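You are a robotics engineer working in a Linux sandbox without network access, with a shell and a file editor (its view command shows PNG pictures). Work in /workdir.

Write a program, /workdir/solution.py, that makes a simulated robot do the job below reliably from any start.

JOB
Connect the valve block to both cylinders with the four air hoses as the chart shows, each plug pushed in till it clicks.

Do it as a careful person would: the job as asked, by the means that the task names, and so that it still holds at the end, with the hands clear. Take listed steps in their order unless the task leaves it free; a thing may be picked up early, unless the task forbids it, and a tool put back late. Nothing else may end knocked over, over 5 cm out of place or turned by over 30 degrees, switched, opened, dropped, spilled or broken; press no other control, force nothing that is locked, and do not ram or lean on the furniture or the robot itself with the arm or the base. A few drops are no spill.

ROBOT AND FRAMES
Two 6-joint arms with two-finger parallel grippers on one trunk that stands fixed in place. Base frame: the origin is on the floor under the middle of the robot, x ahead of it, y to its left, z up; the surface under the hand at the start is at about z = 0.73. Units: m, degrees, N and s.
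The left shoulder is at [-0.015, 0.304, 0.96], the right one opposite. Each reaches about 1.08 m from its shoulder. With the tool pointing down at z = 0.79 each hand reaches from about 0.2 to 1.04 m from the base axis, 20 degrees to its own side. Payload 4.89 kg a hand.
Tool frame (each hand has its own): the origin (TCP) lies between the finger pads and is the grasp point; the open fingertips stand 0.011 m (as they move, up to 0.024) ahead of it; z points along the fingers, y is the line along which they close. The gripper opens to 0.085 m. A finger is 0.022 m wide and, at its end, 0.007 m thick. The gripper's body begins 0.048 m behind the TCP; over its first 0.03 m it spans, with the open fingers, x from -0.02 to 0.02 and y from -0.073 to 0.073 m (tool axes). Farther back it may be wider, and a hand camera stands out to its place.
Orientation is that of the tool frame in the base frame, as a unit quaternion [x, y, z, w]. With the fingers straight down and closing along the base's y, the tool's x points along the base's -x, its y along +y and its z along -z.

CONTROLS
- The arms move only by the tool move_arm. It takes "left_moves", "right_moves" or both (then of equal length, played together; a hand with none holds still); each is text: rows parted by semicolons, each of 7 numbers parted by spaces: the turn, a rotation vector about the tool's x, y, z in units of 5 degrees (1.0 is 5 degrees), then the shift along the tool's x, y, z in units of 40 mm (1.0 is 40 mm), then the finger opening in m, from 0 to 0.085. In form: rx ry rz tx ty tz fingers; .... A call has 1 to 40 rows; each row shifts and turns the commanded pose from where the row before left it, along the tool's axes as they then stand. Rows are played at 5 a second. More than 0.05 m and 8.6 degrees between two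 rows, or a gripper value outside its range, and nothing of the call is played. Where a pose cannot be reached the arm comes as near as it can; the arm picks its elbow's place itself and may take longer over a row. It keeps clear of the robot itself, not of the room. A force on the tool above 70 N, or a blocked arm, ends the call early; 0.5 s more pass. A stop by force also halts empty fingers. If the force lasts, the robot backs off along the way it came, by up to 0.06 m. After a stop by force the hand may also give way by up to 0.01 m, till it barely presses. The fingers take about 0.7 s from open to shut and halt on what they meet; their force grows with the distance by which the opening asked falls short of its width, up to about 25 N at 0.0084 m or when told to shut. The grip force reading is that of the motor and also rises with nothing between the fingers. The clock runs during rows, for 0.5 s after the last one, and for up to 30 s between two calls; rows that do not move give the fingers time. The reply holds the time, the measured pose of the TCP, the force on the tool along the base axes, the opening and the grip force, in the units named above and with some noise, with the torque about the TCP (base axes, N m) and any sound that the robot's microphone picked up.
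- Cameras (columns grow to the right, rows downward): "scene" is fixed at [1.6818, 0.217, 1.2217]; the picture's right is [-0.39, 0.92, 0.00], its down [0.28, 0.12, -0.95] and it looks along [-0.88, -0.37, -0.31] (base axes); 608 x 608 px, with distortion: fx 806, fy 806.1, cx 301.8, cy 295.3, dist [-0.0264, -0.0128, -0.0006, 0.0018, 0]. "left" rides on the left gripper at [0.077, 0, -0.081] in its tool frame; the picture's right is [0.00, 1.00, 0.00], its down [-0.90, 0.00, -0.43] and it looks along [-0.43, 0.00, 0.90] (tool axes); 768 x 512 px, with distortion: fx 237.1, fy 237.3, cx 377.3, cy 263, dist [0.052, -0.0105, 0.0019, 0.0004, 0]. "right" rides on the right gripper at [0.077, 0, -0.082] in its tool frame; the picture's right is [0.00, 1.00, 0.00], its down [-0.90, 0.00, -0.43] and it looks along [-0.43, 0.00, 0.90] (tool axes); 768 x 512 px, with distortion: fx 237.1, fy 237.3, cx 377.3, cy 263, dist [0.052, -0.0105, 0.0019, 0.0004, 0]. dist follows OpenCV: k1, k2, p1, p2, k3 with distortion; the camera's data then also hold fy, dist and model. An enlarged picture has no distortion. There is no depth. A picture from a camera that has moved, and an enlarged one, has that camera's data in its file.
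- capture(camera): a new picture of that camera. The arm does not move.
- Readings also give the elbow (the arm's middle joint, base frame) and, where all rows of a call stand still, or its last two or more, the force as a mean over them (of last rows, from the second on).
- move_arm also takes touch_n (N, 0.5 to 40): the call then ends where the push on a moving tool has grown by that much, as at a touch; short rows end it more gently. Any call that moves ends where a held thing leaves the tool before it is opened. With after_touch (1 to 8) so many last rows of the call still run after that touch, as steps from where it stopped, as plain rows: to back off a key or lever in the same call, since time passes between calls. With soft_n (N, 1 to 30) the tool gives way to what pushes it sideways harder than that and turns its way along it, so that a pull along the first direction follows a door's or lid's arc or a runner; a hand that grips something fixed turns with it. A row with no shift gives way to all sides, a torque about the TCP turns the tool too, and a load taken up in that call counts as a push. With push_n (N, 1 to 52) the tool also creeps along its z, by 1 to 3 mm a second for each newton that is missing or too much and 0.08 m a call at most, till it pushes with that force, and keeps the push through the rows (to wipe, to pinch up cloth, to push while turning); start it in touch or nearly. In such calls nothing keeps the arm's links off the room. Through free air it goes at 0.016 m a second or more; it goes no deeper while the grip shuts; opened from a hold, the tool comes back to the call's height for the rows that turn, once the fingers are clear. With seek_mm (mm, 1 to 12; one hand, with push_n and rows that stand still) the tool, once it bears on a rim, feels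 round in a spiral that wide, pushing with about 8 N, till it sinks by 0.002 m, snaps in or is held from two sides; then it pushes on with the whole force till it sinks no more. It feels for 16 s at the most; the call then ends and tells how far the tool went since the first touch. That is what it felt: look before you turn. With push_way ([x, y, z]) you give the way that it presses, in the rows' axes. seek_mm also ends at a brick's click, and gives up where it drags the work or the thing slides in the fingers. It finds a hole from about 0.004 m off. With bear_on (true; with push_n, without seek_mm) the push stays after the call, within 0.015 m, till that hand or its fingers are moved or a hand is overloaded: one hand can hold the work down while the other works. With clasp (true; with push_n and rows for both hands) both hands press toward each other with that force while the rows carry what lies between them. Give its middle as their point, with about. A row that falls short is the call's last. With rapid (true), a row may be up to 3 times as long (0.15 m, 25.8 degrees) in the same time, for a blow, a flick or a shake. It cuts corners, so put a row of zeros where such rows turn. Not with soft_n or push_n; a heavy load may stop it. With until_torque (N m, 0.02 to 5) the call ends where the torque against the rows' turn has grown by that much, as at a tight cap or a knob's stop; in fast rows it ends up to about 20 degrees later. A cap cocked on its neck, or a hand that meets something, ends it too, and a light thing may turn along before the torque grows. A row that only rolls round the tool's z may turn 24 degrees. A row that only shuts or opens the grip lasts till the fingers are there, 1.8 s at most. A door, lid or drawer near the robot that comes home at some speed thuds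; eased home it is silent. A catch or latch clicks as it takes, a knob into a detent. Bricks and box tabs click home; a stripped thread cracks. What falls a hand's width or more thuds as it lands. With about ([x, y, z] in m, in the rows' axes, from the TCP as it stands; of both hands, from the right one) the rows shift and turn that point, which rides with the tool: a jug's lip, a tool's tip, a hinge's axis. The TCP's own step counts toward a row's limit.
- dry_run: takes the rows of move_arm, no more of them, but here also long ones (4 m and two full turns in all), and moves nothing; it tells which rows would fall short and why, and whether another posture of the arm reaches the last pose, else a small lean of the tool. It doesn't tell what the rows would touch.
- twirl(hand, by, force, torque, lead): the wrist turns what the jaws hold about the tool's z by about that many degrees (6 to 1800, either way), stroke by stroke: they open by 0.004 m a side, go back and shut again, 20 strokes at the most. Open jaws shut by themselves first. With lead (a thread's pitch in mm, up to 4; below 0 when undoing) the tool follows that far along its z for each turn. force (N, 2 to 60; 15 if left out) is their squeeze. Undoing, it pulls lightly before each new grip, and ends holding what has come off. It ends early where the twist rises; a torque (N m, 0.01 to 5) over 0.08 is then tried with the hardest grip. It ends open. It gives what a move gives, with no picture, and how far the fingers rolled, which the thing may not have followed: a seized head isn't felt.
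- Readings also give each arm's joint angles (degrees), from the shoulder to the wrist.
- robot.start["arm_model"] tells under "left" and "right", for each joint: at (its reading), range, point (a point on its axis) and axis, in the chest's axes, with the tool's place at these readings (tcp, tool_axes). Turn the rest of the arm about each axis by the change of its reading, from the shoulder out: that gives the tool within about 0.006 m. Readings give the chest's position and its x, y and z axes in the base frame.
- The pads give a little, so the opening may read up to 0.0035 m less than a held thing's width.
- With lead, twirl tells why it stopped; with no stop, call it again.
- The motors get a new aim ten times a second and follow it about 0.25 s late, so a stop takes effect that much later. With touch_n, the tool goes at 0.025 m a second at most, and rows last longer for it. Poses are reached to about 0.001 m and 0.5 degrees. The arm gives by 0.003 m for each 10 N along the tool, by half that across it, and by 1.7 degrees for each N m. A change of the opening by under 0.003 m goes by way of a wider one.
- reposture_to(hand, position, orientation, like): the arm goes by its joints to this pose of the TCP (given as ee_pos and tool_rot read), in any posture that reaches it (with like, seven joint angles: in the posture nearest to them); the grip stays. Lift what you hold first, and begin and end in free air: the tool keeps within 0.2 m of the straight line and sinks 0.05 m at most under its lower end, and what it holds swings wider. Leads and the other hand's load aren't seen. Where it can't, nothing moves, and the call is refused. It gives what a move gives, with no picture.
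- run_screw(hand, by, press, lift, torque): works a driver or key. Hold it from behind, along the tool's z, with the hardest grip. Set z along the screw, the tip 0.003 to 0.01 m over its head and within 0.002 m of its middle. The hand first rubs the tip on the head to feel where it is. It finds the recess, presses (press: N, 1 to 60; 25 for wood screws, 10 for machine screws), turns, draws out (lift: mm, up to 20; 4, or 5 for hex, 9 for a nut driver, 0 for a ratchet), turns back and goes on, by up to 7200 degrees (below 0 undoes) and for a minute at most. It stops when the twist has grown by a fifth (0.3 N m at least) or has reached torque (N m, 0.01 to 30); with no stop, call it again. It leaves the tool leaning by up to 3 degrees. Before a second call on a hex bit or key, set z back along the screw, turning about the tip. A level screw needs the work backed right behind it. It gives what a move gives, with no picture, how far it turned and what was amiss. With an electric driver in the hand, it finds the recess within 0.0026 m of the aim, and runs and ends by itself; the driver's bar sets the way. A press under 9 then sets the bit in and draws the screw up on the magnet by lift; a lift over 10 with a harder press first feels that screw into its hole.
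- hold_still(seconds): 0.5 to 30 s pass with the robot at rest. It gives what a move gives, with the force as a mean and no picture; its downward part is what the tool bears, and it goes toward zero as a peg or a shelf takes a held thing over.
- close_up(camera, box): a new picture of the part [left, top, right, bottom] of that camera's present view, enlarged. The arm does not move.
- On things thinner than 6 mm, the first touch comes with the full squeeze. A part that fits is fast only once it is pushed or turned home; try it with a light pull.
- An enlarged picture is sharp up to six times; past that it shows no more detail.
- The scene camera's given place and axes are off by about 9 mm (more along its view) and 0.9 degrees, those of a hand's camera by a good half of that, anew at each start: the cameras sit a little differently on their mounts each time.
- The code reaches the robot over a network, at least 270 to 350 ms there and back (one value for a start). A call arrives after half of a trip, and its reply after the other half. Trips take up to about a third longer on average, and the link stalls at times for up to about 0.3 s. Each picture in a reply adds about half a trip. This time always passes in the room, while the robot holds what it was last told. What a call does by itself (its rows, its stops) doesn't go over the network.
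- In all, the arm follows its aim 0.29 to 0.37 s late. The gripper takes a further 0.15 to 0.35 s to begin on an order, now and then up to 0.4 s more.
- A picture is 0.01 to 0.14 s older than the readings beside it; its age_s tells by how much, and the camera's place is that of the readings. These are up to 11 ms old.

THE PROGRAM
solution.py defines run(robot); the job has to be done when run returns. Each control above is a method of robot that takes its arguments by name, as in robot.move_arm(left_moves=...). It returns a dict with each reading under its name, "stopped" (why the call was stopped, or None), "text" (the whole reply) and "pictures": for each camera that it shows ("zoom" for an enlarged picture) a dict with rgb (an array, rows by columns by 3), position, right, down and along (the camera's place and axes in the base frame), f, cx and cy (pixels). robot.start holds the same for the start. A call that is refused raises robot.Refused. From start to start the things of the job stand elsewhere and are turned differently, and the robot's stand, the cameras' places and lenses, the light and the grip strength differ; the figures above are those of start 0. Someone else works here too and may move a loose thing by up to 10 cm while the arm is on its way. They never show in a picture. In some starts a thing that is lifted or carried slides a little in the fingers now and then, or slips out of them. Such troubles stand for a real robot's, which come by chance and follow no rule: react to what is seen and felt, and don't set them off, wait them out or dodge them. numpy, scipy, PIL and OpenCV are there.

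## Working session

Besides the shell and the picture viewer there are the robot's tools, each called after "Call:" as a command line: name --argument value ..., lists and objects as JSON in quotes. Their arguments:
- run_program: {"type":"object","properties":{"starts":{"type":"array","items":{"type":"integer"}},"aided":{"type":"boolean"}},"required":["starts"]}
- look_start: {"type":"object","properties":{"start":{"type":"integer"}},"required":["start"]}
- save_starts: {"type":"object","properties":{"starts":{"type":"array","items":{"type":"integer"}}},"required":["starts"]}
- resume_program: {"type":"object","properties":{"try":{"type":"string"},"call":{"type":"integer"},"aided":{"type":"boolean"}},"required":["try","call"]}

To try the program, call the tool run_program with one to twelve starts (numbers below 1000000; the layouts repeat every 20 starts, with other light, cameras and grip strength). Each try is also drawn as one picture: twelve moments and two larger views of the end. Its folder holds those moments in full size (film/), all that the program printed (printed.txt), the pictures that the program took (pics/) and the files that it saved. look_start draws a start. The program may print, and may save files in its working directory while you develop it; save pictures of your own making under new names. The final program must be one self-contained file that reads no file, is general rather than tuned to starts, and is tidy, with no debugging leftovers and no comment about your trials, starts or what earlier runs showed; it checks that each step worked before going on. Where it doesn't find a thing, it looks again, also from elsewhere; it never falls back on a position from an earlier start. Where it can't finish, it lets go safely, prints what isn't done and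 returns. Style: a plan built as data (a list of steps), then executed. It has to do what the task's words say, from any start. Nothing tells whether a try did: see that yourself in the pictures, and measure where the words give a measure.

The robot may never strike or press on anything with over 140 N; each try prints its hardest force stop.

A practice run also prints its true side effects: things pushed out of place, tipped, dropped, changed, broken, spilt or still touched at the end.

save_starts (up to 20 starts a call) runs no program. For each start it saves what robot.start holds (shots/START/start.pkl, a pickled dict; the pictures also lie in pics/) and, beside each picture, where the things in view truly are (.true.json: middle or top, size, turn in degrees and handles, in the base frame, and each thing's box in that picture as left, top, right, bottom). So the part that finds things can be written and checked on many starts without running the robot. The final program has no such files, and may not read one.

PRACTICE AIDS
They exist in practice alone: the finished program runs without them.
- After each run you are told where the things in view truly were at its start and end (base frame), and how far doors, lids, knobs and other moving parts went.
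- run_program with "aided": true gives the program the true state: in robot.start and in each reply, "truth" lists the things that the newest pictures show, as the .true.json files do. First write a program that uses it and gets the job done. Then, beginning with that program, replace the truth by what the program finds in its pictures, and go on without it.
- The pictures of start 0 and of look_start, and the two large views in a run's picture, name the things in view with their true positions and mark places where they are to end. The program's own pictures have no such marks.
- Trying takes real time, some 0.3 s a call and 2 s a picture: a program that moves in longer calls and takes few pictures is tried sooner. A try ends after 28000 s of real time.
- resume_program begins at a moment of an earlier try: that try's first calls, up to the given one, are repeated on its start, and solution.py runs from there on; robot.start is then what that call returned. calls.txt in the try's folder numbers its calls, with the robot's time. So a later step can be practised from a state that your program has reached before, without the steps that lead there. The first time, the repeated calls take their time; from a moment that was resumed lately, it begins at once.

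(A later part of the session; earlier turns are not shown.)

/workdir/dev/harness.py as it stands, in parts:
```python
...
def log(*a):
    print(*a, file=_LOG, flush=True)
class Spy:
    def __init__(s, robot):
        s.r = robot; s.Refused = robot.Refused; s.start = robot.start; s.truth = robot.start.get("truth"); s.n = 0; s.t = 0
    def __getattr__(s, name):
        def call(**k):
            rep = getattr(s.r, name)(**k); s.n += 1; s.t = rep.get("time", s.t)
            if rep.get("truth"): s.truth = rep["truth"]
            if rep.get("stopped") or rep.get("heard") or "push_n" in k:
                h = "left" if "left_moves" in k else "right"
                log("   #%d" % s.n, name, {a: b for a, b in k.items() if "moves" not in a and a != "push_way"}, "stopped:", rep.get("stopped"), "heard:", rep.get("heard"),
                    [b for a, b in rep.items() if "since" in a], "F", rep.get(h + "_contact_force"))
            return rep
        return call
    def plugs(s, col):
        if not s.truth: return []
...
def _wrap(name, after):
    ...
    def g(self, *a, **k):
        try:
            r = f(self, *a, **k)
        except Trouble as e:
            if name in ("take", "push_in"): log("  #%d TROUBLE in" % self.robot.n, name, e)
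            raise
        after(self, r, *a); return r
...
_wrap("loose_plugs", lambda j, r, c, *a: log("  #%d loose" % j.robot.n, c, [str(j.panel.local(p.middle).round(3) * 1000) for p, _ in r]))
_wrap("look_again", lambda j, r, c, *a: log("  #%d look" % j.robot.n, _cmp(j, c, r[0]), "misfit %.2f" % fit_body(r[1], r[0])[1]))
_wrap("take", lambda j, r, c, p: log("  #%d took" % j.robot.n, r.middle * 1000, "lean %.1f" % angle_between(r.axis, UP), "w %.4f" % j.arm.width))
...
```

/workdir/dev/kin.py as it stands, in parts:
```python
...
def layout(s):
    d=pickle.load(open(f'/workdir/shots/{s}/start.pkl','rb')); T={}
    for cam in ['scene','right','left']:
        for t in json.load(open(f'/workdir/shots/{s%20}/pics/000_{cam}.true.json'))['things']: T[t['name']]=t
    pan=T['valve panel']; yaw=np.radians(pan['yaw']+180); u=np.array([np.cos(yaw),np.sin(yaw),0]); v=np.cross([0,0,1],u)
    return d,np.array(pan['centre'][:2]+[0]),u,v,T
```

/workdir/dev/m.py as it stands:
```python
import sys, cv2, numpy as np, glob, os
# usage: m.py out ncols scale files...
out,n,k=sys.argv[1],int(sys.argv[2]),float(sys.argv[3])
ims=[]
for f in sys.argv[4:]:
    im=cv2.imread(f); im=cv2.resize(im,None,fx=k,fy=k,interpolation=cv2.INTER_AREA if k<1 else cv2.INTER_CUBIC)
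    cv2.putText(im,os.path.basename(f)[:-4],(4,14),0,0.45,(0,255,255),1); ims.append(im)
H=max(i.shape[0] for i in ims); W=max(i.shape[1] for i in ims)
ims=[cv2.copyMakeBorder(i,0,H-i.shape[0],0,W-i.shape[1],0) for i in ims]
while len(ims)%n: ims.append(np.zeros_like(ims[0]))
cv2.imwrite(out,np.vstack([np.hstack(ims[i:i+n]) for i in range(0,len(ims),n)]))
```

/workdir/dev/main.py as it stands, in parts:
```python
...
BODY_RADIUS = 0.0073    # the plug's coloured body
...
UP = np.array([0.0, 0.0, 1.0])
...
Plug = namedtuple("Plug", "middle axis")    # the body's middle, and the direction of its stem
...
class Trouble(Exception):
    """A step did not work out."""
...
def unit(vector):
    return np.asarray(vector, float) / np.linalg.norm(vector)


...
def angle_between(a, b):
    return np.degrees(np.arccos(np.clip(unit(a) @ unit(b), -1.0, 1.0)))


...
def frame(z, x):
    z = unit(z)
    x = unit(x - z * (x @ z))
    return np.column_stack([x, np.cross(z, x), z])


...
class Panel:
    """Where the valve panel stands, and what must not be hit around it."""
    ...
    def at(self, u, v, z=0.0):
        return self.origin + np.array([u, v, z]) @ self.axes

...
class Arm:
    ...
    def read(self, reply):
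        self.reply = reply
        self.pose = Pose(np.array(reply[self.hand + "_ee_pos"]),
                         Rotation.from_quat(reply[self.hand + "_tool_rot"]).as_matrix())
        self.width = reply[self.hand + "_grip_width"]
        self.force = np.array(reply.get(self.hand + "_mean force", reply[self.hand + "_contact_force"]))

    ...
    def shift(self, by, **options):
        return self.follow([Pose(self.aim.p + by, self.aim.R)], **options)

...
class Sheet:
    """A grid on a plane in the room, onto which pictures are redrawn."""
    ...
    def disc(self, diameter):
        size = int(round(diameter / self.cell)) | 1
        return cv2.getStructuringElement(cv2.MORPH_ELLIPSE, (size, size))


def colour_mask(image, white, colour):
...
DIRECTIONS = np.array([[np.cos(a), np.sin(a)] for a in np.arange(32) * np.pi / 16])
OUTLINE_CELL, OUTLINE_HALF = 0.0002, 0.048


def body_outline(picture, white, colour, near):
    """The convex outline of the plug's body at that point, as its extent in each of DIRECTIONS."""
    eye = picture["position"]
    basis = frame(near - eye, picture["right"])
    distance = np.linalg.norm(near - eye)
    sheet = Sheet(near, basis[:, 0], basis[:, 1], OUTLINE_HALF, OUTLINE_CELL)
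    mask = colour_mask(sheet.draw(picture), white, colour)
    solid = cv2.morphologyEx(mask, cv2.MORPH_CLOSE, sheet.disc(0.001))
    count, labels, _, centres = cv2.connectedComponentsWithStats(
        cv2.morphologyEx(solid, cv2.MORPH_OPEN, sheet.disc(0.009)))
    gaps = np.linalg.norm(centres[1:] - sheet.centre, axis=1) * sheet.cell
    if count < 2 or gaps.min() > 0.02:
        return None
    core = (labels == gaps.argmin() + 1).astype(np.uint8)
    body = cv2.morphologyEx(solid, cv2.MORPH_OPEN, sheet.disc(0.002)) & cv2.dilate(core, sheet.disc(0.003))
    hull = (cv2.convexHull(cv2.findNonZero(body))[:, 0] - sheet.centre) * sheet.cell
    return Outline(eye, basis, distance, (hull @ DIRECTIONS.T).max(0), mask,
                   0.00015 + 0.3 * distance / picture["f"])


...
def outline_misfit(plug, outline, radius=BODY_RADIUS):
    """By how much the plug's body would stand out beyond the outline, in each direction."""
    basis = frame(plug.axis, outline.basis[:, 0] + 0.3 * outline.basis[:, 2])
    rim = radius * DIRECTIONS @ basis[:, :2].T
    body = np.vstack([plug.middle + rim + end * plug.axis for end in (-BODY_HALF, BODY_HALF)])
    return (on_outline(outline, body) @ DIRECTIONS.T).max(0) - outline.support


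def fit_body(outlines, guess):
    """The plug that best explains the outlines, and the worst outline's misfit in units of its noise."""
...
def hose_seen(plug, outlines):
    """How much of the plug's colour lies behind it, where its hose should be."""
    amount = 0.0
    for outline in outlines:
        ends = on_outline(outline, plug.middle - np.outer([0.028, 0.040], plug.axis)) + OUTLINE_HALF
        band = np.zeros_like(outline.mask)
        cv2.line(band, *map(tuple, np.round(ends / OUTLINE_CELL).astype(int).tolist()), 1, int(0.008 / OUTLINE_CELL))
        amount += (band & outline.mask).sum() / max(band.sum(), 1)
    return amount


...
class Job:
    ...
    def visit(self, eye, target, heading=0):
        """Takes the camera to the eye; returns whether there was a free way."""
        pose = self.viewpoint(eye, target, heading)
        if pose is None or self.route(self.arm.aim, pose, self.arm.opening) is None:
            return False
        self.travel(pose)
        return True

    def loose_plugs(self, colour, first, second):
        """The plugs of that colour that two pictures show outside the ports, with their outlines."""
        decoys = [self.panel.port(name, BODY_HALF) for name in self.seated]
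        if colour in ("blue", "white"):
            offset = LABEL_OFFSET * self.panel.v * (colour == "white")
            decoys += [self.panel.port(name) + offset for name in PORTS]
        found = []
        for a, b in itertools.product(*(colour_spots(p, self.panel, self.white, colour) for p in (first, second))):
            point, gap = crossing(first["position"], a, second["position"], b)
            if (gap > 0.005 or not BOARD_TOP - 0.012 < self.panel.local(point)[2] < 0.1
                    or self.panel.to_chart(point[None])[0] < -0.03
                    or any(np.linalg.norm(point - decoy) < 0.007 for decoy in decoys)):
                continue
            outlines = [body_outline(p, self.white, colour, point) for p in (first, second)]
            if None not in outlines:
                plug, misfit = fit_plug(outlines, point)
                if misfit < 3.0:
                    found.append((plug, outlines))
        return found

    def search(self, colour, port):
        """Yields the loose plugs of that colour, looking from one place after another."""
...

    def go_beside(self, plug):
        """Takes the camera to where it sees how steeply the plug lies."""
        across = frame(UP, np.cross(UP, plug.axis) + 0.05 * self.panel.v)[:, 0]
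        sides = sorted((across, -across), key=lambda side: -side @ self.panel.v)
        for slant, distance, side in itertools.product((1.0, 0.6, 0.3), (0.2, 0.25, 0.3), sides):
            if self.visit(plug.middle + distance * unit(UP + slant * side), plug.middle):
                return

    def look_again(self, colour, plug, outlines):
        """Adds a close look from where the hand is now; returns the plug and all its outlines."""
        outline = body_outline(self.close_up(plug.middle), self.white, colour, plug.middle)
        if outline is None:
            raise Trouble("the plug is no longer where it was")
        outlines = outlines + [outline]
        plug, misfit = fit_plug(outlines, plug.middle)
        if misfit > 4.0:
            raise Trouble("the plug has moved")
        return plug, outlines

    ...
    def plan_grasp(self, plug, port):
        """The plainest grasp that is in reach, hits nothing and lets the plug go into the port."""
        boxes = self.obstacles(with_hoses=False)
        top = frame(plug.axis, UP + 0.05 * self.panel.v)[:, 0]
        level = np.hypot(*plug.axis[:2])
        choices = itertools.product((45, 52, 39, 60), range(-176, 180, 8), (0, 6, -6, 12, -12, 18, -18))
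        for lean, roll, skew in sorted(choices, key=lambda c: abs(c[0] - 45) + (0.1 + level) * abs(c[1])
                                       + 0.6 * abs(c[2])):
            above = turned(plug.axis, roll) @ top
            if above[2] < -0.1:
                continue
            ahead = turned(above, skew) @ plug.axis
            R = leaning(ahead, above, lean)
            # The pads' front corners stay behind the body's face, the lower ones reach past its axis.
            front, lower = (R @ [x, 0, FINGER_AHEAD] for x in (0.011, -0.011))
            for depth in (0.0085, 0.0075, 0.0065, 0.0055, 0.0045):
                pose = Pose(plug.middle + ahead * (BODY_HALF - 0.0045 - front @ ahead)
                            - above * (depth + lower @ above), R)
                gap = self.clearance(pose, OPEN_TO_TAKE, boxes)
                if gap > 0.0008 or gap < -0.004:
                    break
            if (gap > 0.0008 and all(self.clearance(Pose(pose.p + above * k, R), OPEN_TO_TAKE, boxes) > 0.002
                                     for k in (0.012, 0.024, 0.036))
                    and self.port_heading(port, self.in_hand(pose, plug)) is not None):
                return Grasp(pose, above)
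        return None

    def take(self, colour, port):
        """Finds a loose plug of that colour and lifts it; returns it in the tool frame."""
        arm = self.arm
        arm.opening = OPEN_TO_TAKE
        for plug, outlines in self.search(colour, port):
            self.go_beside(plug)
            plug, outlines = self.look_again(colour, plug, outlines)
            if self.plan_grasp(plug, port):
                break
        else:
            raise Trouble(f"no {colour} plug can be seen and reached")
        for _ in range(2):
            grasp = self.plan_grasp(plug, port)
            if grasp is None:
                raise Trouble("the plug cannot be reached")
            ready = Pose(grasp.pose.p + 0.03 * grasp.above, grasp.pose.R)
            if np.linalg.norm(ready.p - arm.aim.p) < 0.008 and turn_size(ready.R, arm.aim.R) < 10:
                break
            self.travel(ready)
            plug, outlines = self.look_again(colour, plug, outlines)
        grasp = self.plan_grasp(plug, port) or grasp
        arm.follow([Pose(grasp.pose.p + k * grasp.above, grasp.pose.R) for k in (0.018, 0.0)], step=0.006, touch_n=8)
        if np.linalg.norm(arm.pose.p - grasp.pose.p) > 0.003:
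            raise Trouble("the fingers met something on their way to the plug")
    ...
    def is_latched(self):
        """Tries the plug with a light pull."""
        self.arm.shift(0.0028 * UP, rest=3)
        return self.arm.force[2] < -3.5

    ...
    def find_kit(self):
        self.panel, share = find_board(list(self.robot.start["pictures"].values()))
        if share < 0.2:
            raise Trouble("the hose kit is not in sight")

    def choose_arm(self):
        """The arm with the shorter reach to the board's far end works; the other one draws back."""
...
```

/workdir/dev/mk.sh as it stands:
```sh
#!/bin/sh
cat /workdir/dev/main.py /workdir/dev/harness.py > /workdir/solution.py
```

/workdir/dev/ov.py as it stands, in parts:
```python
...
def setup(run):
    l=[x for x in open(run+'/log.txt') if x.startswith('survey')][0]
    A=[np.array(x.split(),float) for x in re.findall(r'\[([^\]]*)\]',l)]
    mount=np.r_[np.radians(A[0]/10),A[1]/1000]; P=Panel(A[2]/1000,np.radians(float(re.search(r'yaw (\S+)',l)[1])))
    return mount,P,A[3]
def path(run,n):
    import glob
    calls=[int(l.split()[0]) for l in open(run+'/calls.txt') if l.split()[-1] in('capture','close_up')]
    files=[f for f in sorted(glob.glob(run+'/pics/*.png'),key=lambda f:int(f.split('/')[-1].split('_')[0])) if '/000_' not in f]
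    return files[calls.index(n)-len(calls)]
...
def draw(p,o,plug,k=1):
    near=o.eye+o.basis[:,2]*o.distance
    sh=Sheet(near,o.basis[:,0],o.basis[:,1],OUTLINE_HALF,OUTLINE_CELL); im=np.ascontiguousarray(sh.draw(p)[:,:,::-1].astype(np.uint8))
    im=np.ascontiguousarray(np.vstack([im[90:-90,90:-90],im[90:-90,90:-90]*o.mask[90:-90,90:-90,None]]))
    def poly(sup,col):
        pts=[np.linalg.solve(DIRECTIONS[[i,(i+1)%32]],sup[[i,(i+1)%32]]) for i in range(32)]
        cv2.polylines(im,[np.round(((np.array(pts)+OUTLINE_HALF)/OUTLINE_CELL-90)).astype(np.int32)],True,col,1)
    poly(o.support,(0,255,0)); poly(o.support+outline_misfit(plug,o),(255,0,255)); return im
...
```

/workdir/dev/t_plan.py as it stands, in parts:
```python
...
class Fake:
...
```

View /workdir/dev/o.png

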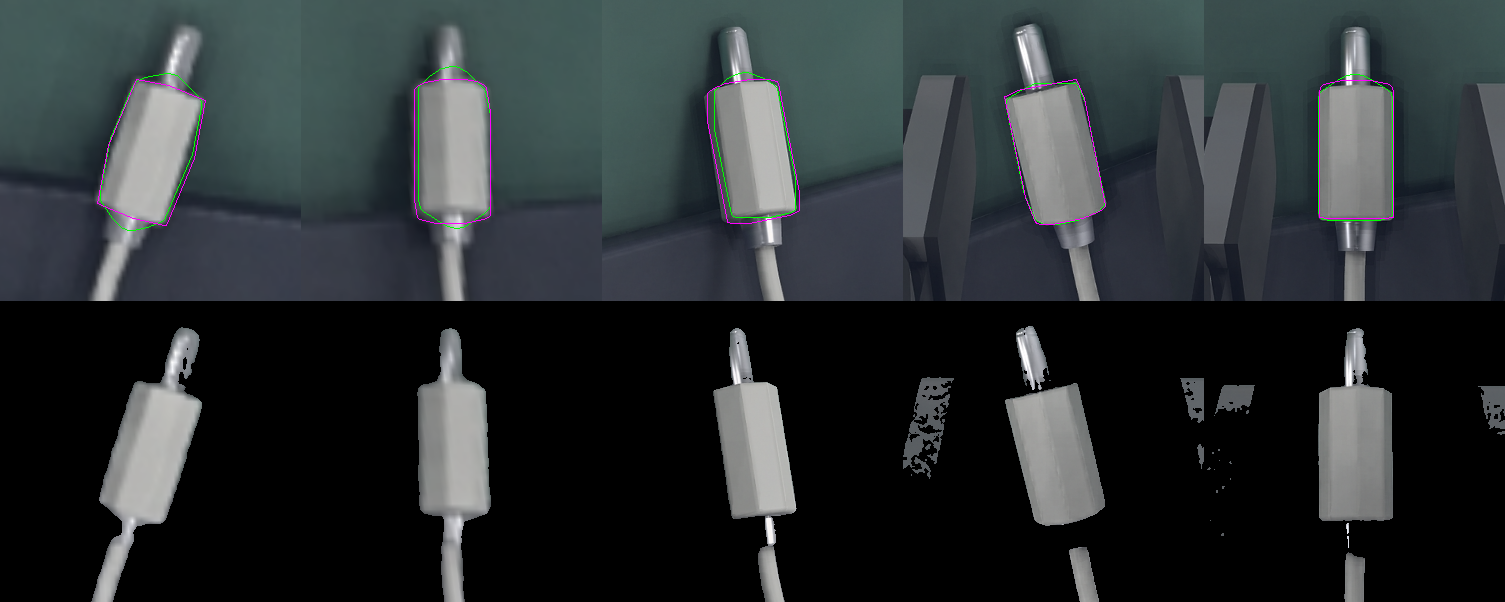

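View /workdir/dev/o2.png

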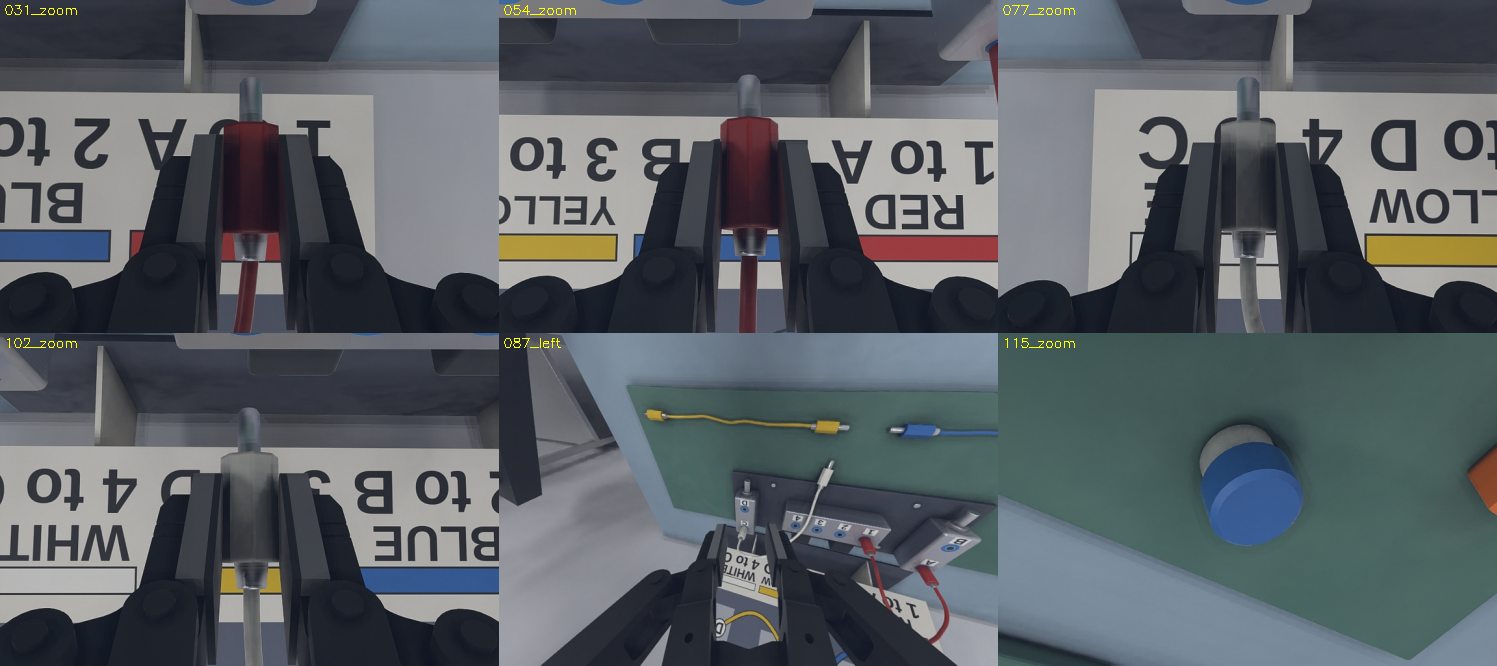

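```bash
cd /workdir && python3 - <<'E'
s=open('dev/main.py').read()
s=s.replace('''    body = cv2.morphologyEx(solid, cv2.MORPH_OPEN, sheet.disc(0.002)) & cv2.dilate(core, sheet.disc(0.003))
''','''    # Stem, ferrule and hose are narrower than a bar laid across the body.
    cells = cv2.findNonZero(core)[:, 0]
    across = np.linalg.eigh(np.cov(cells.T))[1][:, 0]
    bar = sheet.disc(SHOULDERS) * 0
    ends = np.round(len(bar) // 2 * (1 + np.outer([-1, 1], across))).astype(int)
    cv2.line(bar, *map(tuple, ends.tolist()), 1, 2)
    body = cv2.morphologyEx(solid, cv2.MORPH_OPEN, bar | bar[::-1, ::-1]) & cv2.dilate(core, sheet.disc(0.004))
    if not body.any():
        return None
''')
s=s.replace('''    basis = frame(plug.axis, outline.basis[:, 0] + 0.3 * outline.basis[:, 2])
    rim = radius * DIRECTIONS @ basis[:, :2].T
''','''    basis = frame(plug.axis, outline.basis[:, 2] + 0.01 * outline.basis[:, 0])
    rim = radius * DIRECTIONS[abs(DIRECTIONS[:, 1]) * BODY_RADIUS > SHOULDERS / 2] @ basis[:, :2].T
''')
s=s.replace("OUTLINE_CELL, OUTLINE_HALF = 0.0002, 0.048\n","OUTLINE_CELL, OUTLINE_HALF = 0.0002, 0.048\nSHOULDERS = 0.0098      # outlines keep only what is wider than this\n")
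s=s.replace("    return amount\n","    return amount / len(outlines)\n")
s=s.replace('''                if misfit < 3.0:
''','''                if misfit < 3.0 and hose_seen(plug, outlines) > 0.08:
''')
a=s.index('    def go_beside('); b=s.index('    def look_again')
s=s[:a]+'''    def go_beside(self, plug, last_eye):
        """Takes the camera round the plug's axis from its last place, to see how steeply the plug lies."""
        across = frame(UP, np.cross(UP, plug.axis) + 0.05 * self.panel.v)[:, 0]
        sides = sorted((across, -across), key=lambda side: -side @ self.panel.v)
        before = np.cross(plug.axis, last_eye - plug.middle)
        for slant, distance, side in itertools.product((1.0, 0.5, 0.0), (0.2, 0.25, 0.3), sides):
            direction = unit(UP + slant * side)
            if (angle_between(np.cross(plug.axis, direction), before) > 25
                    and self.visit(plug.middle + distance * direction, plug.middle)):
                return

'''+s[b:]
a=s.index('        for plug, outlines in self.search(colour, port):'); b=s.index('        for _ in range(2):\n            grasp')
s=s[:a]+'''        for plug, outlines in self.search(colour, port):
            try:
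                plug, outlines = self.look_again(colour, plug, outlines)
                self.go_beside(plug, outlines[-1].eye)
                plug, outlines = self.look_again(colour, plug, outlines)
            except Trouble:
                continue
            if self.plan_grasp(plug, port):
                break
        else:
            raise Trouble(f"no {colour} plug can be seen and reached")
'''+s[b:]
s=s.replace("itertools.product((45, 52, 39, 60),","itertools.product((45, 52, 39, 32, 60, 25),")
s=s.replace('''        self.arm.shift(0.0028 * UP, rest=3)
        return self.arm.force[2] < -3.5''','''        self.arm.shift(0.0035 * UP, rest=3)
        return self.arm.force[2] < -3.5''')
open('dev/main.py','w').write(s)
E
for a in "67 69" "67 69 71" "67 69 71 73 75"; do python3 dev/ov.py runs/012_start1 white -28,82,-31 $a; done;  python3 dev/ov.py runs/011_start1 red 313,105,-37 13 15 17 19; python3 dev/ov.py runs/012_start1 red 43,98,-33 31 33 35 37
cat > dev/t_mc.py <<'E'
import sys; A=sys.argv[1:]; exec(open('dev/t_plan.py').read().split('for s in map')[0])
rng=np.random.default_rng(0)
for s in map(int,A):
    d,c,u,v,T=layout(s); rb=Fake(d); j=Job(rb); j.find_kit(); j.panel=P=Panel(c+[0,0,.784],np.arctan2(u[1],u[0])); j.choose_arm()
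    for port,first,pos in (('1','A',(43,98,-33)),('4','C',(-24,81,-31)),('2','B',(30,130,-33)),('3','D',(-30,130,-33))):
        j.seated[first]='x'; row=[]
        for az in range(0,360,30):
            t=time.time(); a=np.radians(az); pl=Plug(P.at(*np.array(pos)/1000),unit(P.u*np.cos(a)+P.v*np.sin(a)-.42*UP)); g=j.plan_grasp(pl,port)
            row.append('%d:'%az+('%.0f/%.0f/%.0f'%(angle_between(g.pose.R[:,2],-g.above),angle_between(g.above,frame(pl.axis,UP)[:,0]),90-angle_between(g.pose.R[:,1],pl.axis)) if g else '--(%.0fs)'%(time.time()-t)))
        print(s,port,*row); j.seated[port]='x'
E
python3 dev/t_mc.py 0 1
```

```text
[-27.76  82.05 -31.13] [ 0.15  0.9  -0.4 ] 1.073790840501815
[-26.5   81.55 -32.71] [ 0.19  0.87 -0.45] 1.6471832887087212
[-27.65  81.29 -31.75] [ 0.15  0.91 -0.39] 1.8908419842432431
[312.84 104.6  -37.15] [ 1.   -0.01 -0.01] 1.7236455234831287
[ 43.35  98.04 -33.08] [-0.15  0.93 -0.34] 1.9375066707626543
0 1 0:45/3/12 30:45/3/0 60:39/2/-6 90:32/0/0 120:39/2/0 150:45/3/0 180:45/3/0 210:45/3/0 240:45/2/0 270:45/0/0 300:45/2/0 330:45/3/0
0 4 0:45/3/12 30:45/3/-6 60:32/2/0 90:32/0/0 120:39/2/6 150:45/3/0 180:45/3/0 210:45/3/0 240:45/2/0 270:45/0/0 300:45/2/0 330:45/3/0
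0 2 0:45/3/-6 30:45/3/0 60:45/2/0 90:39/0/0 120:45/2/0 150:45/3/0 180:45/3/0 210:45/3/0 240:45/2/0 270:45/0/0 300:45/2/0 330:45/3/0
0 3 0:45/3/-6 30:45/3/0 60:45/2/0 90:45/0/6 120:45/2/0 150:45/3/0 180:45/3/0 210:45/3/0 240:45/2/0 270:45/0/0 300:45/2/0 330:45/3/0
1 1 0:45/3/0 30:45/3/0 60:45/2/0 90:45/0/0 120:45/2/0 150:45/3/0 180:45/3/0 210:45/3/0 240:45/2/0 270:45/0/0 300:45/2/0 330:45/3/-0
1 4 0:45/3/0 30:45/3/0 60:45/2/0 90:45/0/0 120:45/2/0 150:45/3/0 180:45/3/0 210:45/3/0 240:45/2/0 270:45/0/0 300:45/2/0 330:45/3/-0
1 2 0:45/3/0 30:45/3/0 60:45/2/0 90:45/0/0 120:45/2/0 150:45/3/0 180:45/3/0 210:45/3/0 240:45/2/0 270:45/0/0 300:45/2/0 330:45/3/-0
1 3 0:45/3/0 30:45/3/0 60:45/2/0 90:45/0/0 120:45/2/0 150:45/3/0 180:45/3/0 210:45/3/0 240:45/2/0 270:45/0/0 300:45/2/0 330:45/3/-0
```

```bash
cd /workdir && python3 - <<'E'
s=open('dev/harness.py').read()
s=s.replace('''            if rep.get("truth"): s.truth = rep["truth"]
''','''            if rep.get("truth"):
                s.truth = rep["truth"]
                for t in s.truth:
                    if "centre" in t and "plug" not in t["name"] and not t["name"].startswith(s.colour):
                        c = np.array(t["centre"]); o = s.last.get(t["name"], c)
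                        if np.linalg.norm(c - o) > 0.008: log("   #%d MOVED" % s.n, t["name"], (c - o) * 1000)
                    if "centre" in t: s.last[t["name"]] = np.array(t["centre"])
''').replace("s.n = 0; s.t = 0",'s.n = 0; s.t = 0; s.last = {}; s.colour = "-"')
s=s.replace('''"stopped:", rep.get("stopped"), "heard:"''','''str(rep.get("stopped"))[:-45].split("hand): ")[-1][:70], "heard:"''')
s=s.replace('''        try:
            r = f(self, *a, **k)''','''        if name == "take": self.robot.colour = a[0]
        try:
            r = f(self, *a, **k)''')
s=s.replace('if name in ("take", "push_in")','if name in ("take", "push_in", "look_again")')
s=s.replace('''"misfit %.2f" % fit_body(r[1], r[0])[1]''','''"misfit %.1f hose %.2f" % (fit_body(r[1], r[0])[1], hose_seen(r[0], r[1]))''')
open('dev/harness.py','w').write(s)
E
dev/mk.sh
```

```text
(no output)
```

Call:
run_program --starts '[0,2,3,4]' --aided true

```text
start 0: the program ran to its end; ended at 414 s after 181 calls; force stops 0; side effects: none; picture: runs/013_start0/film.png
truly, at the start (base frame, m): red air hose middle [0.825, -0.243, 0.744]; red hose plug middle [0.961, -0.238, 0.747], turned 116.0 degrees; red hose plug middle [0.69, -0.248, 0.747], turned -100.0 degrees; blue air hose middle [0.824, -0.198, 0.744]; blue hose plug middle [0.959, -0.193, 0.747], turned -99.0 degrees; blue hose plug middle [0.688, -0.203, 0.747], turned 130.0 degrees; yellow air hose middle [0.464, -0.211, 0.744]; yellow hose plug middle [0.599, -0.206, 0.747], turned 142.0 degrees; yellow hose plug middle [0.328, -0.216, 0.747], turned -99.0 degrees; white air hose middle [0.465, -0.256, 0.744]; white hose plug middle [0.601, -0.251, 0.747], turned -93.0 degrees; white hose plug middle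 [0.33, -0.261, 0.747], turned 107.0 degrees; hose chart middle [0.604, -0.535, 0.903], turned 180.0 degrees; valve panel middle [0.649, -0.355, 0.762], turned -178.0 degrees; hose kit board middle [0.647, -0.297, 0.735], turned -178.0 degrees
truly, at the end (base frame, m): red air hose middle [0.778, -0.362, 0.837]; red hose plug middle [0.801, -0.392, 0.794], turned -85.0 degrees; red hose plug middle [0.704, -0.359, 0.794], turned 139.0 degrees; blue air hose middle [0.746, -0.331, 0.834]; blue hose plug middle [0.799, -0.338, 0.794], turned -87.0 degrees; blue hose plug middle [0.668, -0.36, 0.794], turned 139.0 degrees; yellow air hose middle [0.57, -0.358, 0.861]; yellow hose plug middle [0.632, -0.361, 0.794], turned -43.0 degrees; yellow hose plug middle [0.499, -0.349, 0.794], turned 93.0 degrees; white air hose middle [0.557, -0.387, 0.865]; white hose plug middle [0.596, -0.363, 0.795], turned -39.0 degrees; white hose plug middle [0.501, -0.403, 0.794], turned 92.0 degrees; hose kit board middle [0.647, -0.298, 0.735], turned -178.0 degrees; valve panel middle [0.649, -0.356, 0.762], turned -178.0 degrees; hose chart middle [0.604, -0.535, 0.903], turned 180.0 degrees
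calls 181 sim 413 s real 848 s

start 2: the program ran to its end; ended at 330 s after 155 calls; force stops 0; side effects: none; picture: runs/013_start2/film.png
truly, at the start (base frame, m): red air hose middle [0.718, 0.397, 0.744]; red hose plug middle [0.808, 0.498, 0.747], turned 163.0 degrees; red hose plug middle [0.629, 0.295, 0.747], turned -53.0 degrees; blue air hose middle [0.685, 0.426, 0.744]; blue hose plug middle [0.774, 0.528, 0.747], turned -52.0 degrees; blue hose plug middle [0.595, 0.324, 0.747], turned 177.0 degrees; yellow air hose middle [0.447, 0.155, 0.744]; yellow hose plug middle [0.537, 0.257, 0.747], turned -172.0 degrees; yellow hose plug middle [0.358, 0.053, 0.747], turned -52.0 degrees; white air hose middle [0.481, 0.126, 0.744]; white hose plug middle [0.57, 0.228, 0.747], turned -46.0 degrees; white hose plug middle [0.392, 0.024, 0.747], turned 153.0 degrees; hose chart middle [0.82, 0.083, 0.903], turned -134.0 degrees; valve panel middle [0.68, 0.191, 0.762], turned -131.0 degrees; hose kit board middle [0.636, 0.229, 0.735], turned -131.0 degrees
truly, at the end (base frame, m): red air hose middle [0.763, 0.243, 0.865]; red hose plug middle [0.81, 0.276, 0.794], turned -42.0 degrees; red hose plug middle [0.719, 0.228, 0.794], turned 76.0 degrees; blue air hose middle [0.685, 0.426, 0.744]; blue hose plug middle [0.774, 0.528, 0.747], turned -44.0 degrees; blue hose plug middle [0.595, 0.324, 0.747], turned 137.0 degrees; yellow air hose middle [0.447, 0.155, 0.744]; yellow hose plug middle [0.537, 0.257, 0.747], turned -46.0 degrees; yellow hose plug middle [0.358, 0.053, 0.747], turned 142.0 degrees; white air hose middle [0.64, 0.102, 0.864]; white hose plug middle [0.648, 0.147, 0.794], turned 10.0 degrees; white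 hose plug middle [0.613, 0.05, 0.794], turned 141.0 degrees; data button middle [0.948, 0.594, 0.751], turned -135.0 degrees; thumb nut middle [0.94, 0.686, 0.747], turned -135.0 degrees; terminal strip middle [1.057, 0.59, 0.748], turned -135.0 degrees; thumb nut middle [0.99, 0.735, 0.747], turned -135.0 degrees
blue plug for port B: the plug is no longer where it was
blue plug for port B: the plug is no longer where it was
blue plug for port B: the plug is no longer where it was
blue plug for port B: the plug is no longer where it was
blue plug for port B: the plug is no longer where it was
blue plug for port B: the plug is no longer where it was
Not done: the blue hose could not be plugged into port B
calls 155 sim 329 s real 613 s

start 3: the program ran to its end; ended at 300 s after 146 calls; force stops 0; side effects: none; picture: runs/013_start3/film.png
truly, at the start (base frame, m): red air hose middle [0.74, 0.378, 0.744]; red hose plug middle [0.838, 0.471, 0.747], turned 158.0 degrees; red hose plug middle [0.642, 0.284, 0.747], turned -58.0 degrees; blue air hose middle [0.709, 0.41, 0.744]; blue hose plug middle [0.807, 0.504, 0.747], turned -57.0 degrees; blue hose plug middle [0.611, 0.317, 0.747], turned 172.0 degrees; yellow air hose middle [0.449, 0.162, 0.744]; yellow hose plug middle [0.547, 0.255, 0.747], turned -177.0 degrees; yellow hose plug middle [0.351, 0.068, 0.747], turned -57.0 degrees; white air hose middle [0.48, 0.129, 0.744]; white hose plug middle [0.578, 0.223, 0.747], turned -51.0 degrees; white hose plug middle [0.382, 0.036, 0.747], turned 148.0 degrees; hose chart middle [0.794, 0.054, 0.903], turned -134.0 degrees; valve panel middle [0.683, 0.177, 0.762], turned -136.0 degrees; hose kit board middle [0.643, 0.219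, 0.735], turned -136.0 degrees
truly, at the end (base frame, m): red air hose middle [0.772, 0.222, 0.865]; red hose plug middle [0.821, 0.25, 0.794], turned -49.0 degrees; red hose plug middle [0.726, 0.21, 0.794], turned 85.0 degrees; blue air hose middle [0.709, 0.41, 0.744]; blue hose plug middle [0.807, 0.504, 0.747], turned -44.0 degrees; blue hose plug middle [0.611, 0.317, 0.747], turned 130.0 degrees; yellow air hose middle [0.449, 0.162, 0.744]; yellow hose plug middle [0.547, 0.255, 0.747], turned -45.0 degrees; yellow hose plug middle [0.351, 0.068, 0.747], turned 122.0 degrees; white air hose middle [0.635, 0.091, 0.864]; white hose plug middle [0.648, 0.136, 0.794], turned 11.0 degrees; white hose plug middle [0.604, 0.043, 0.794], turned 136.0 degrees; data button middle [0.948, 0.594, 0.751], turned -135.0 degrees; terminal strip middle [1.057, 0.59, 0.748], turned -135.0 degrees; hose kit board middle [0.643, 0.219, 0.735], turned -136.0 degrees; valve panel middle [0.683, 0.177, 0.762], turned -136.0 degrees
blue plug for port B: the plug is no longer where it was
blue plug for port B: the plug is no longer where it was
blue plug for port B: the plug is no longer where it was
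blue plug for port B: the plug is no longer where it was
blue plug for port B: the plug is no longer where it was
blue plug for port B: the plug is no longer where it was
Not done: the blue hose could not be plugged into port B
calls 146 sim 300 s real 561 s

start 4: the program ran to its end; ended at 403 s after 183 calls; force stops 0; side effects: none; picture: runs/013_start4/film.png
truly, at the start (base frame, m): red air hose middle [0.831, 0.455, 0.744]; red hose plug middle [0.919, 0.558, 0.747], turned 164.0 degrees; red hose plug middle [0.743, 0.352, 0.747], turned -52.0 degrees; blue air hose middle [0.797, 0.484, 0.744]; blue hose plug middle [0.884, 0.587, 0.747], turned -51.0 degrees; blue hose plug middle [0.709, 0.381, 0.747], turned 178.0 degrees; yellow air hose middle [0.563, 0.21, 0.744]; yellow hose plug middle [0.651, 0.313, 0.747], turned -171.0 degrees; yellow hose plug middle [0.475, 0.107, 0.747], turned -51.0 degrees; white air hose middle [0.597, 0.181, 0.744]; white hose plug middle [0.685, 0.284, 0.747], turned -45.0 degrees; white hose plug middle [0.509, 0.078, 0.747], turned 154.0 degrees; hose chart middle [0.867, 0.052, 0.903], turned -137.0 degrees; valve panel middle [0.794, 0.249, 0.762], turned -130.0 degrees
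truly, at the end (base frame, m): red air hose middle [0.877, 0.303, 0.865]; red hose plug middle [0.924, 0.336, 0.794], turned -43.0 degrees; red hose plug middle [0.833, 0.287, 0.794], turned 75.0 degrees; blue air hose middle [0.848, 0.311, 0.861]; blue hose plug middle [0.883, 0.371, 0.794], turned -42.0 degrees; blue hose plug middle [0.81, 0.259, 0.794], turned 101.0 degrees; yellow air hose middle [0.743, 0.188, 0.861]; yellow hose plug middle [0.787, 0.232, 0.794], turned 4.0 degrees; yellow hose plug middle [0.688, 0.142, 0.794], turned 141.0 degrees; white air hose middle [0.755, 0.159, 0.865]; white hose plug middle [0.763, 0.205, 0.794], turned 22.0 degrees; white hose plug middle [0.729, 0.107, 0.794], turned 142.0 degrees; hose kit board middle [0.75, 0.287, 0.735], turned -130.0 degrees; valve panel middle [0.795, 0.249, 0.762], turned -130.0 degrees; hose chart middle [0.867, 0.052, 0.903], turned -137.0 degrees
blue plug for port B: the plug has moved
calls 183 sim 402 s real 803 s
```

```bash
cd /workdir; grep -A7 "DONE white 4" runs/013_start2/log.txt | cut -c1-150; grep -A12 "DONE white 4" runs/013_start4/log.txt | cut -c1-150;  grep -h -E "MOVED|TROUBLE" runs/013_start0/log.txt; grep -h -E "held|latched|move_arm" runs/013_start0/log.txt | cut -c1-190
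python3 -c "
import sys; sys.path.insert(0,'dev'); from ov import *
n=[int(l.split()[0][1:]) for l in open('runs/013_start2/log.txt') if 'TROUBLE in take' in l][0]
print(*[path('runs/013_start2',k) for k in (n-4,n-2,n)])" > /tmp/f; python3 dev/m.py dev/o2.png 3 0.65 $(cat /tmp/f)
```

```text
#95 t=209 DONE white 4
  #99 loose blue ['[479.  63. -28.]', '[ 47. 150. -36.]', '[316. 150. -38.]']
  #100 TROUBLE in look_again the plug has moved
  #101 look [314.8 150.2 -37.4] ax[ 89   2 -46] err[3.  0.8 0.8] ang 27 tilt 63/90 misfit 1.7 hose 0.27
   #102 MOVED thumb nut [50. 49.  0.]
   #103 MOVED thumb nut [-50. -49.   0.]
   #103 MOVED thumb nut [50. 49.  0.]
  #103 look [313.1 149.9 -37.5] ax[100  -1  -2] err[1.3 0.6 0.7] ang 1 tilt 89/90 misfit 2.8 hose 0.49
#94 t=202 DONE white 4
  #98 loose blue ['[456.  51. -27.]', '[ 47. 151. -36.]', '[314. 151. -36.]']
  #99 TROUBLE in look_again the plug has moved
  #100 look [313.9 150.5 -37. ] ax[ 90   1 -43] err[1.9 0.  1.5] ang 25 tilt 65/90 misfit 1.5 hose 0.28
   #101 MOVED thumb nut [49. 50.  0.]
   #102 MOVED thumb nut [-49. -50.   0.]
   #102 MOVED thumb nut [49. 50.  0.]
  #102 look [313.1 150.2 -38.1] ax[100  -1  -2] err[ 1.1 -0.2  0.5] ang 2 tilt 89/90 misfit 2.9 hose 0.45
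   #103 MOVED thumb nut [-49. -50.   0.]
  #104 TROUBLE in look_again the plug has moved
  #104 TROUBLE in take the plug has moved
  #108 loose blue ['[458.  50. -29.]', '[ 47. 150. -37.]', '[314. 150. -37.]']
  #109 TROUBLE in look_again the plug has moved
  #94 TROUBLE in look_again the plug has moved
   #105 MOVED red air hose [ 3.  1. -9.]
  #114 TROUBLE in look_again the plug has moved
  #117 TROUBLE in look_again the plug has moved
  #122 TROUBLE in look_again the plug has moved
  #123 TROUBLE in look_again the plug has moved
  #124 TROUBLE in look_again the plug has moved
  #127 TROUBLE in look_again the plug has moved
  #27 held [150.1 -42.2  50.9] ax[   0    0 -100] err[ 0.3 -0.4 -1.7] ang 2 tilt 0/1 w 0.0143
   #29 move_arm {'push_n': 24, 'seek_mm': 7} it sank and bears again, or is held from two side heard: snap [[-0.0027, -0.0005, -0.0139]] F [0.3, -1.6, 2.0]
  #30 latched True [ 0.   2.5 -6.8]
  #46 held [53.2 -4.4 50.6] ax[   1    0 -100] err[ 0.  -1.3  0.9] ang 0 tilt 0/1 w 0.0138
   #48 move_arm {'push_n': 24, 'seek_mm': 7} it sank and bears again, or is held from two side heard: snap [[-0.0022, -0.0001, -0.0136]] F [0.1, -1.9, 1.8]
  #49 latched True [ 1.   1.3 -8.3]
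  #65 held [-150.4  -42.7   50.9] ax[   0    0 -100] err[0.1 0.9 1.3] ang 0 tilt 0/0 w 0.0139
   #67 move_arm {'push_n': 24, 'seek_mm': 7} it sank and bears again, or is held from two side heard: snap [[0.0002, 0.0009, -0.0107]] F [-1.1, -0.4, 0.7]
  #68 latched True [ 0.4  0.7 -8.7]
  #84 held [-53.3  -4.9  49.2] ax[  -1    0 -100] err[-0.3  0.5  0.5] ang 3 tilt 0/3 w 0.0145
   #86 move_arm {'push_n': 24, 'seek_mm': 7} it sank and bears again, or is held from two side heard: snap [[-0.0022, 0.0013, -0.0149]] F [0.0, -0.4, 2.2]
  #87 latched True [ 0.8  0.8 -8.8]
  #104 held [150.3  11.3  51. ] ax[   0    0 -100] err[ 0.5 -1.  -1.7] ang 0 tilt 0/0 w 0.0139
   #106 move_arm {'push_n': 24, 'seek_mm': 7} it sank and bears again, or is held from two side heard: snap [[0.0002, 0.0007, -0.0099]] F [-0.5, -1.7, 2.6]
  #107 latched True [ 1.1  0.7 -7.9]
  #137 held [17.4 -5.6 49.8] ax[   0    0 -100] err[ 0.3 -2.   0.1] ang 3 tilt 0/1 w 0.0140
   #139 move_arm {'push_n': 24, 'seek_mm': 7} it sank and bears again, or is held from two side heard: snap [[-0.001, 0.0003, -0.0129]] F [-0.4, -2.3, 2.6]
  #140 latched True [ 1.   0.8 -8.6]
  #156 held [-150.2   11.2   50.8] ax[   0    0 -100] err[-0.6 -0.1  1.1] ang 3 tilt 0/1 w 0.0136
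   #158 move_arm {'push_n': 24, 'seek_mm': 7} it sank and bears again, or is held from two side heard: snap [[-0.0015, -0.0003, -0.0144]] F [1.0, -0.2, 1.2]
  #159 latched True [ 1.   1.  -8.7]
  #175 held [-17.7  -6.1  51.1] ax[   0    0 -100] err[ 0.3  0.4 -0.6] ang 0 tilt 0/2 w 0.0140
   #177 move_arm {'push_n': 24, 'seek_mm': 7} it sank and bears again, or is held from two side heard: snap [[-0.0025, 0.0011, -0.0137]] F [0.0, 0.0, 1.9]
  #178 latched True [ 0.9  0.8 -8.4]
```

```bash
cd /workdir && cat > /tmp/d.py <<'E'
import sys; sys.path.insert(0,'dev'); from ov import *
rows=[]
for run,pt,ns in (('runs/013_start2',(313,150,-37.5),(98,101,103,105)),('runs/013_start4',(313,150,-37.5),(98,100,102,104))):
    mount,P,white=setup(run); pt=P.at(*np.array(pt)/1000); ims=[]
    for n in ns:
        p=pic(run,n,mount); b=frame(pt-p['position'],p['right']); sh=Sheet(pt,b[:,0],b[:,1],.03,.0002); im=sh.draw(p)
        ims.append(np.hstack([im[:,50:-50],(im*colour_mask(im,white,'blue')[...,None])[:,50:-50]])); print(run,n,white,im[150,[125,135,150,165,175]].round().tolist())
    rows.append(np.hstack(ims))
cv2.imwrite('dev/o.png',np.vstack(rows)[:,:,::-1])
E
python3 /tmp/d.py
```

```text
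Traceback (most recent call last):
  File "/tmp/d.py", line 6, in <module>
    p=pic(run,n,mount); b=frame(pt-p['position'],p['right']); sh=Sheet(pt,b[:,0],b[:,1],.03,.0002); im=sh.draw(p)
  File "/workdir/dev/ov.py", line 14, in pic
    def pic(run,n,mount): return remounted(load(path(run,n)),mount)
                                                ~~~~^^^^^^^
  File "/workdir/dev/ov.py", line 13, in path
    return files[calls.index(n)-len(calls)]
                 ~~~~~~~~~~~^^^
ValueError: 98 is not in list
```

View /workdir/dev/o.png

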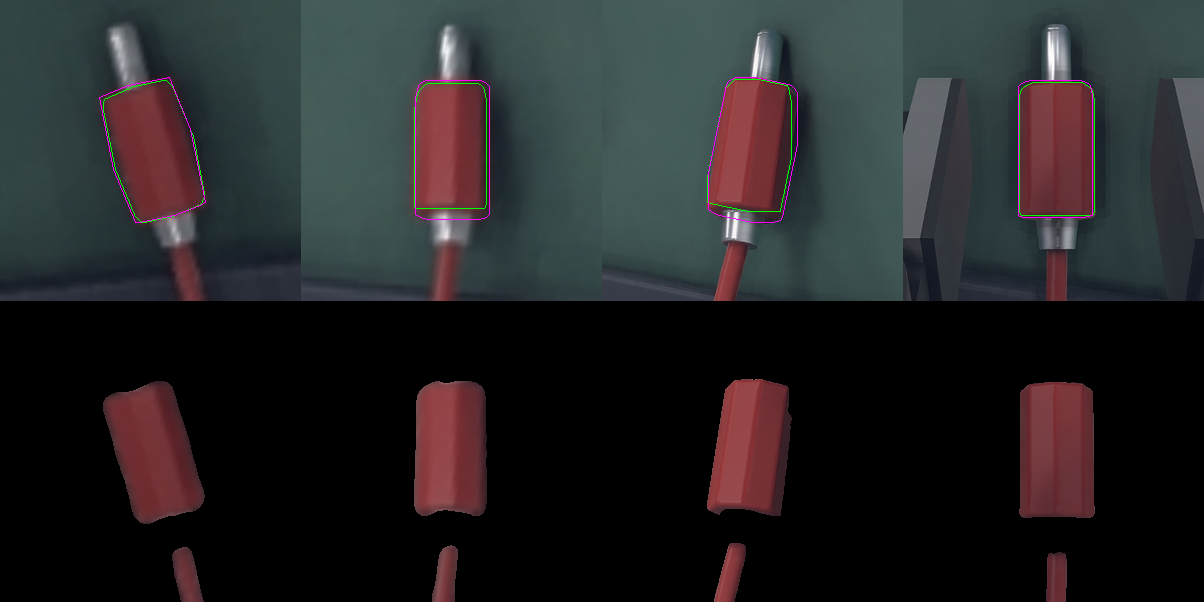

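```bash
cd /workdir && sed -i 's/(98,101,103,105)/(99,101,103,105)/' /tmp/d.py && python3 /tmp/d.py
```

```text
runs/013_start2 99 [187.  182.5 181.3] [[75.0, 100.0, 146.0], [75.0, 99.0, 146.0], [74.0, 99.0, 146.0], [73.0, 98.0, 146.0], [73.0, 97.0, 146.0]]
runs/013_start2 101 [187.  182.5 181.3] [[76.0, 100.0, 146.0], [75.0, 99.0, 145.0], [75.0, 99.0, 146.0], [72.0, 97.0, 147.0], [72.0, 98.0, 147.0]]
runs/013_start2 103 [187.  182.5 181.3] [[54.0, 80.0, 125.0], [54.0, 80.0, 126.0], [54.0, 80.0, 126.0], [56.0, 82.0, 129.0], [54.0, 81.0, 127.0]]
runs/013_start2 105 [187.  182.5 181.3] [[57.0, 83.0, 130.0], [52.0, 83.0, 135.0], [84.0, 105.0, 148.0], [46.0, 78.0, 129.0], [43.0, 69.0, 111.0]]
runs/013_start4 98 [176.2 180.3 189.5] [[72.0, 103.0, 163.0], [72.0, 103.0, 164.0], [72.0, 103.0, 164.0], [71.0, 103.0, 163.0], [69.0, 101.0, 162.0]]
runs/013_start4 100 [176.2 180.3 189.5] [[67.0, 96.0, 152.0], [66.0, 96.0, 151.0], [66.0, 95.0, 151.0], [66.0, 96.0, 151.0], [65.0, 95.0, 151.0]]
runs/013_start4 102 [176.2 180.3 189.5] [[63.0, 93.0, 152.0], [63.0, 92.0, 150.0], [62.0, 93.0, 150.0], [64.0, 94.0, 154.0], [65.0, 96.0, 153.0]]
runs/013_start4 104 [176.2 180.3 189.5] [[59.0, 88.0, 143.0], [58.0, 91.0, 151.0], [76.0, 104.0, 159.0], [44.0, 79.0, 137.0], [42.0, 71.0, 120.0]][ WARN:0@0.859] global loadsave.cpp:1063 imwrite_ Unsupported depth image for selected encoder is fallbacked to CV_8U.
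```

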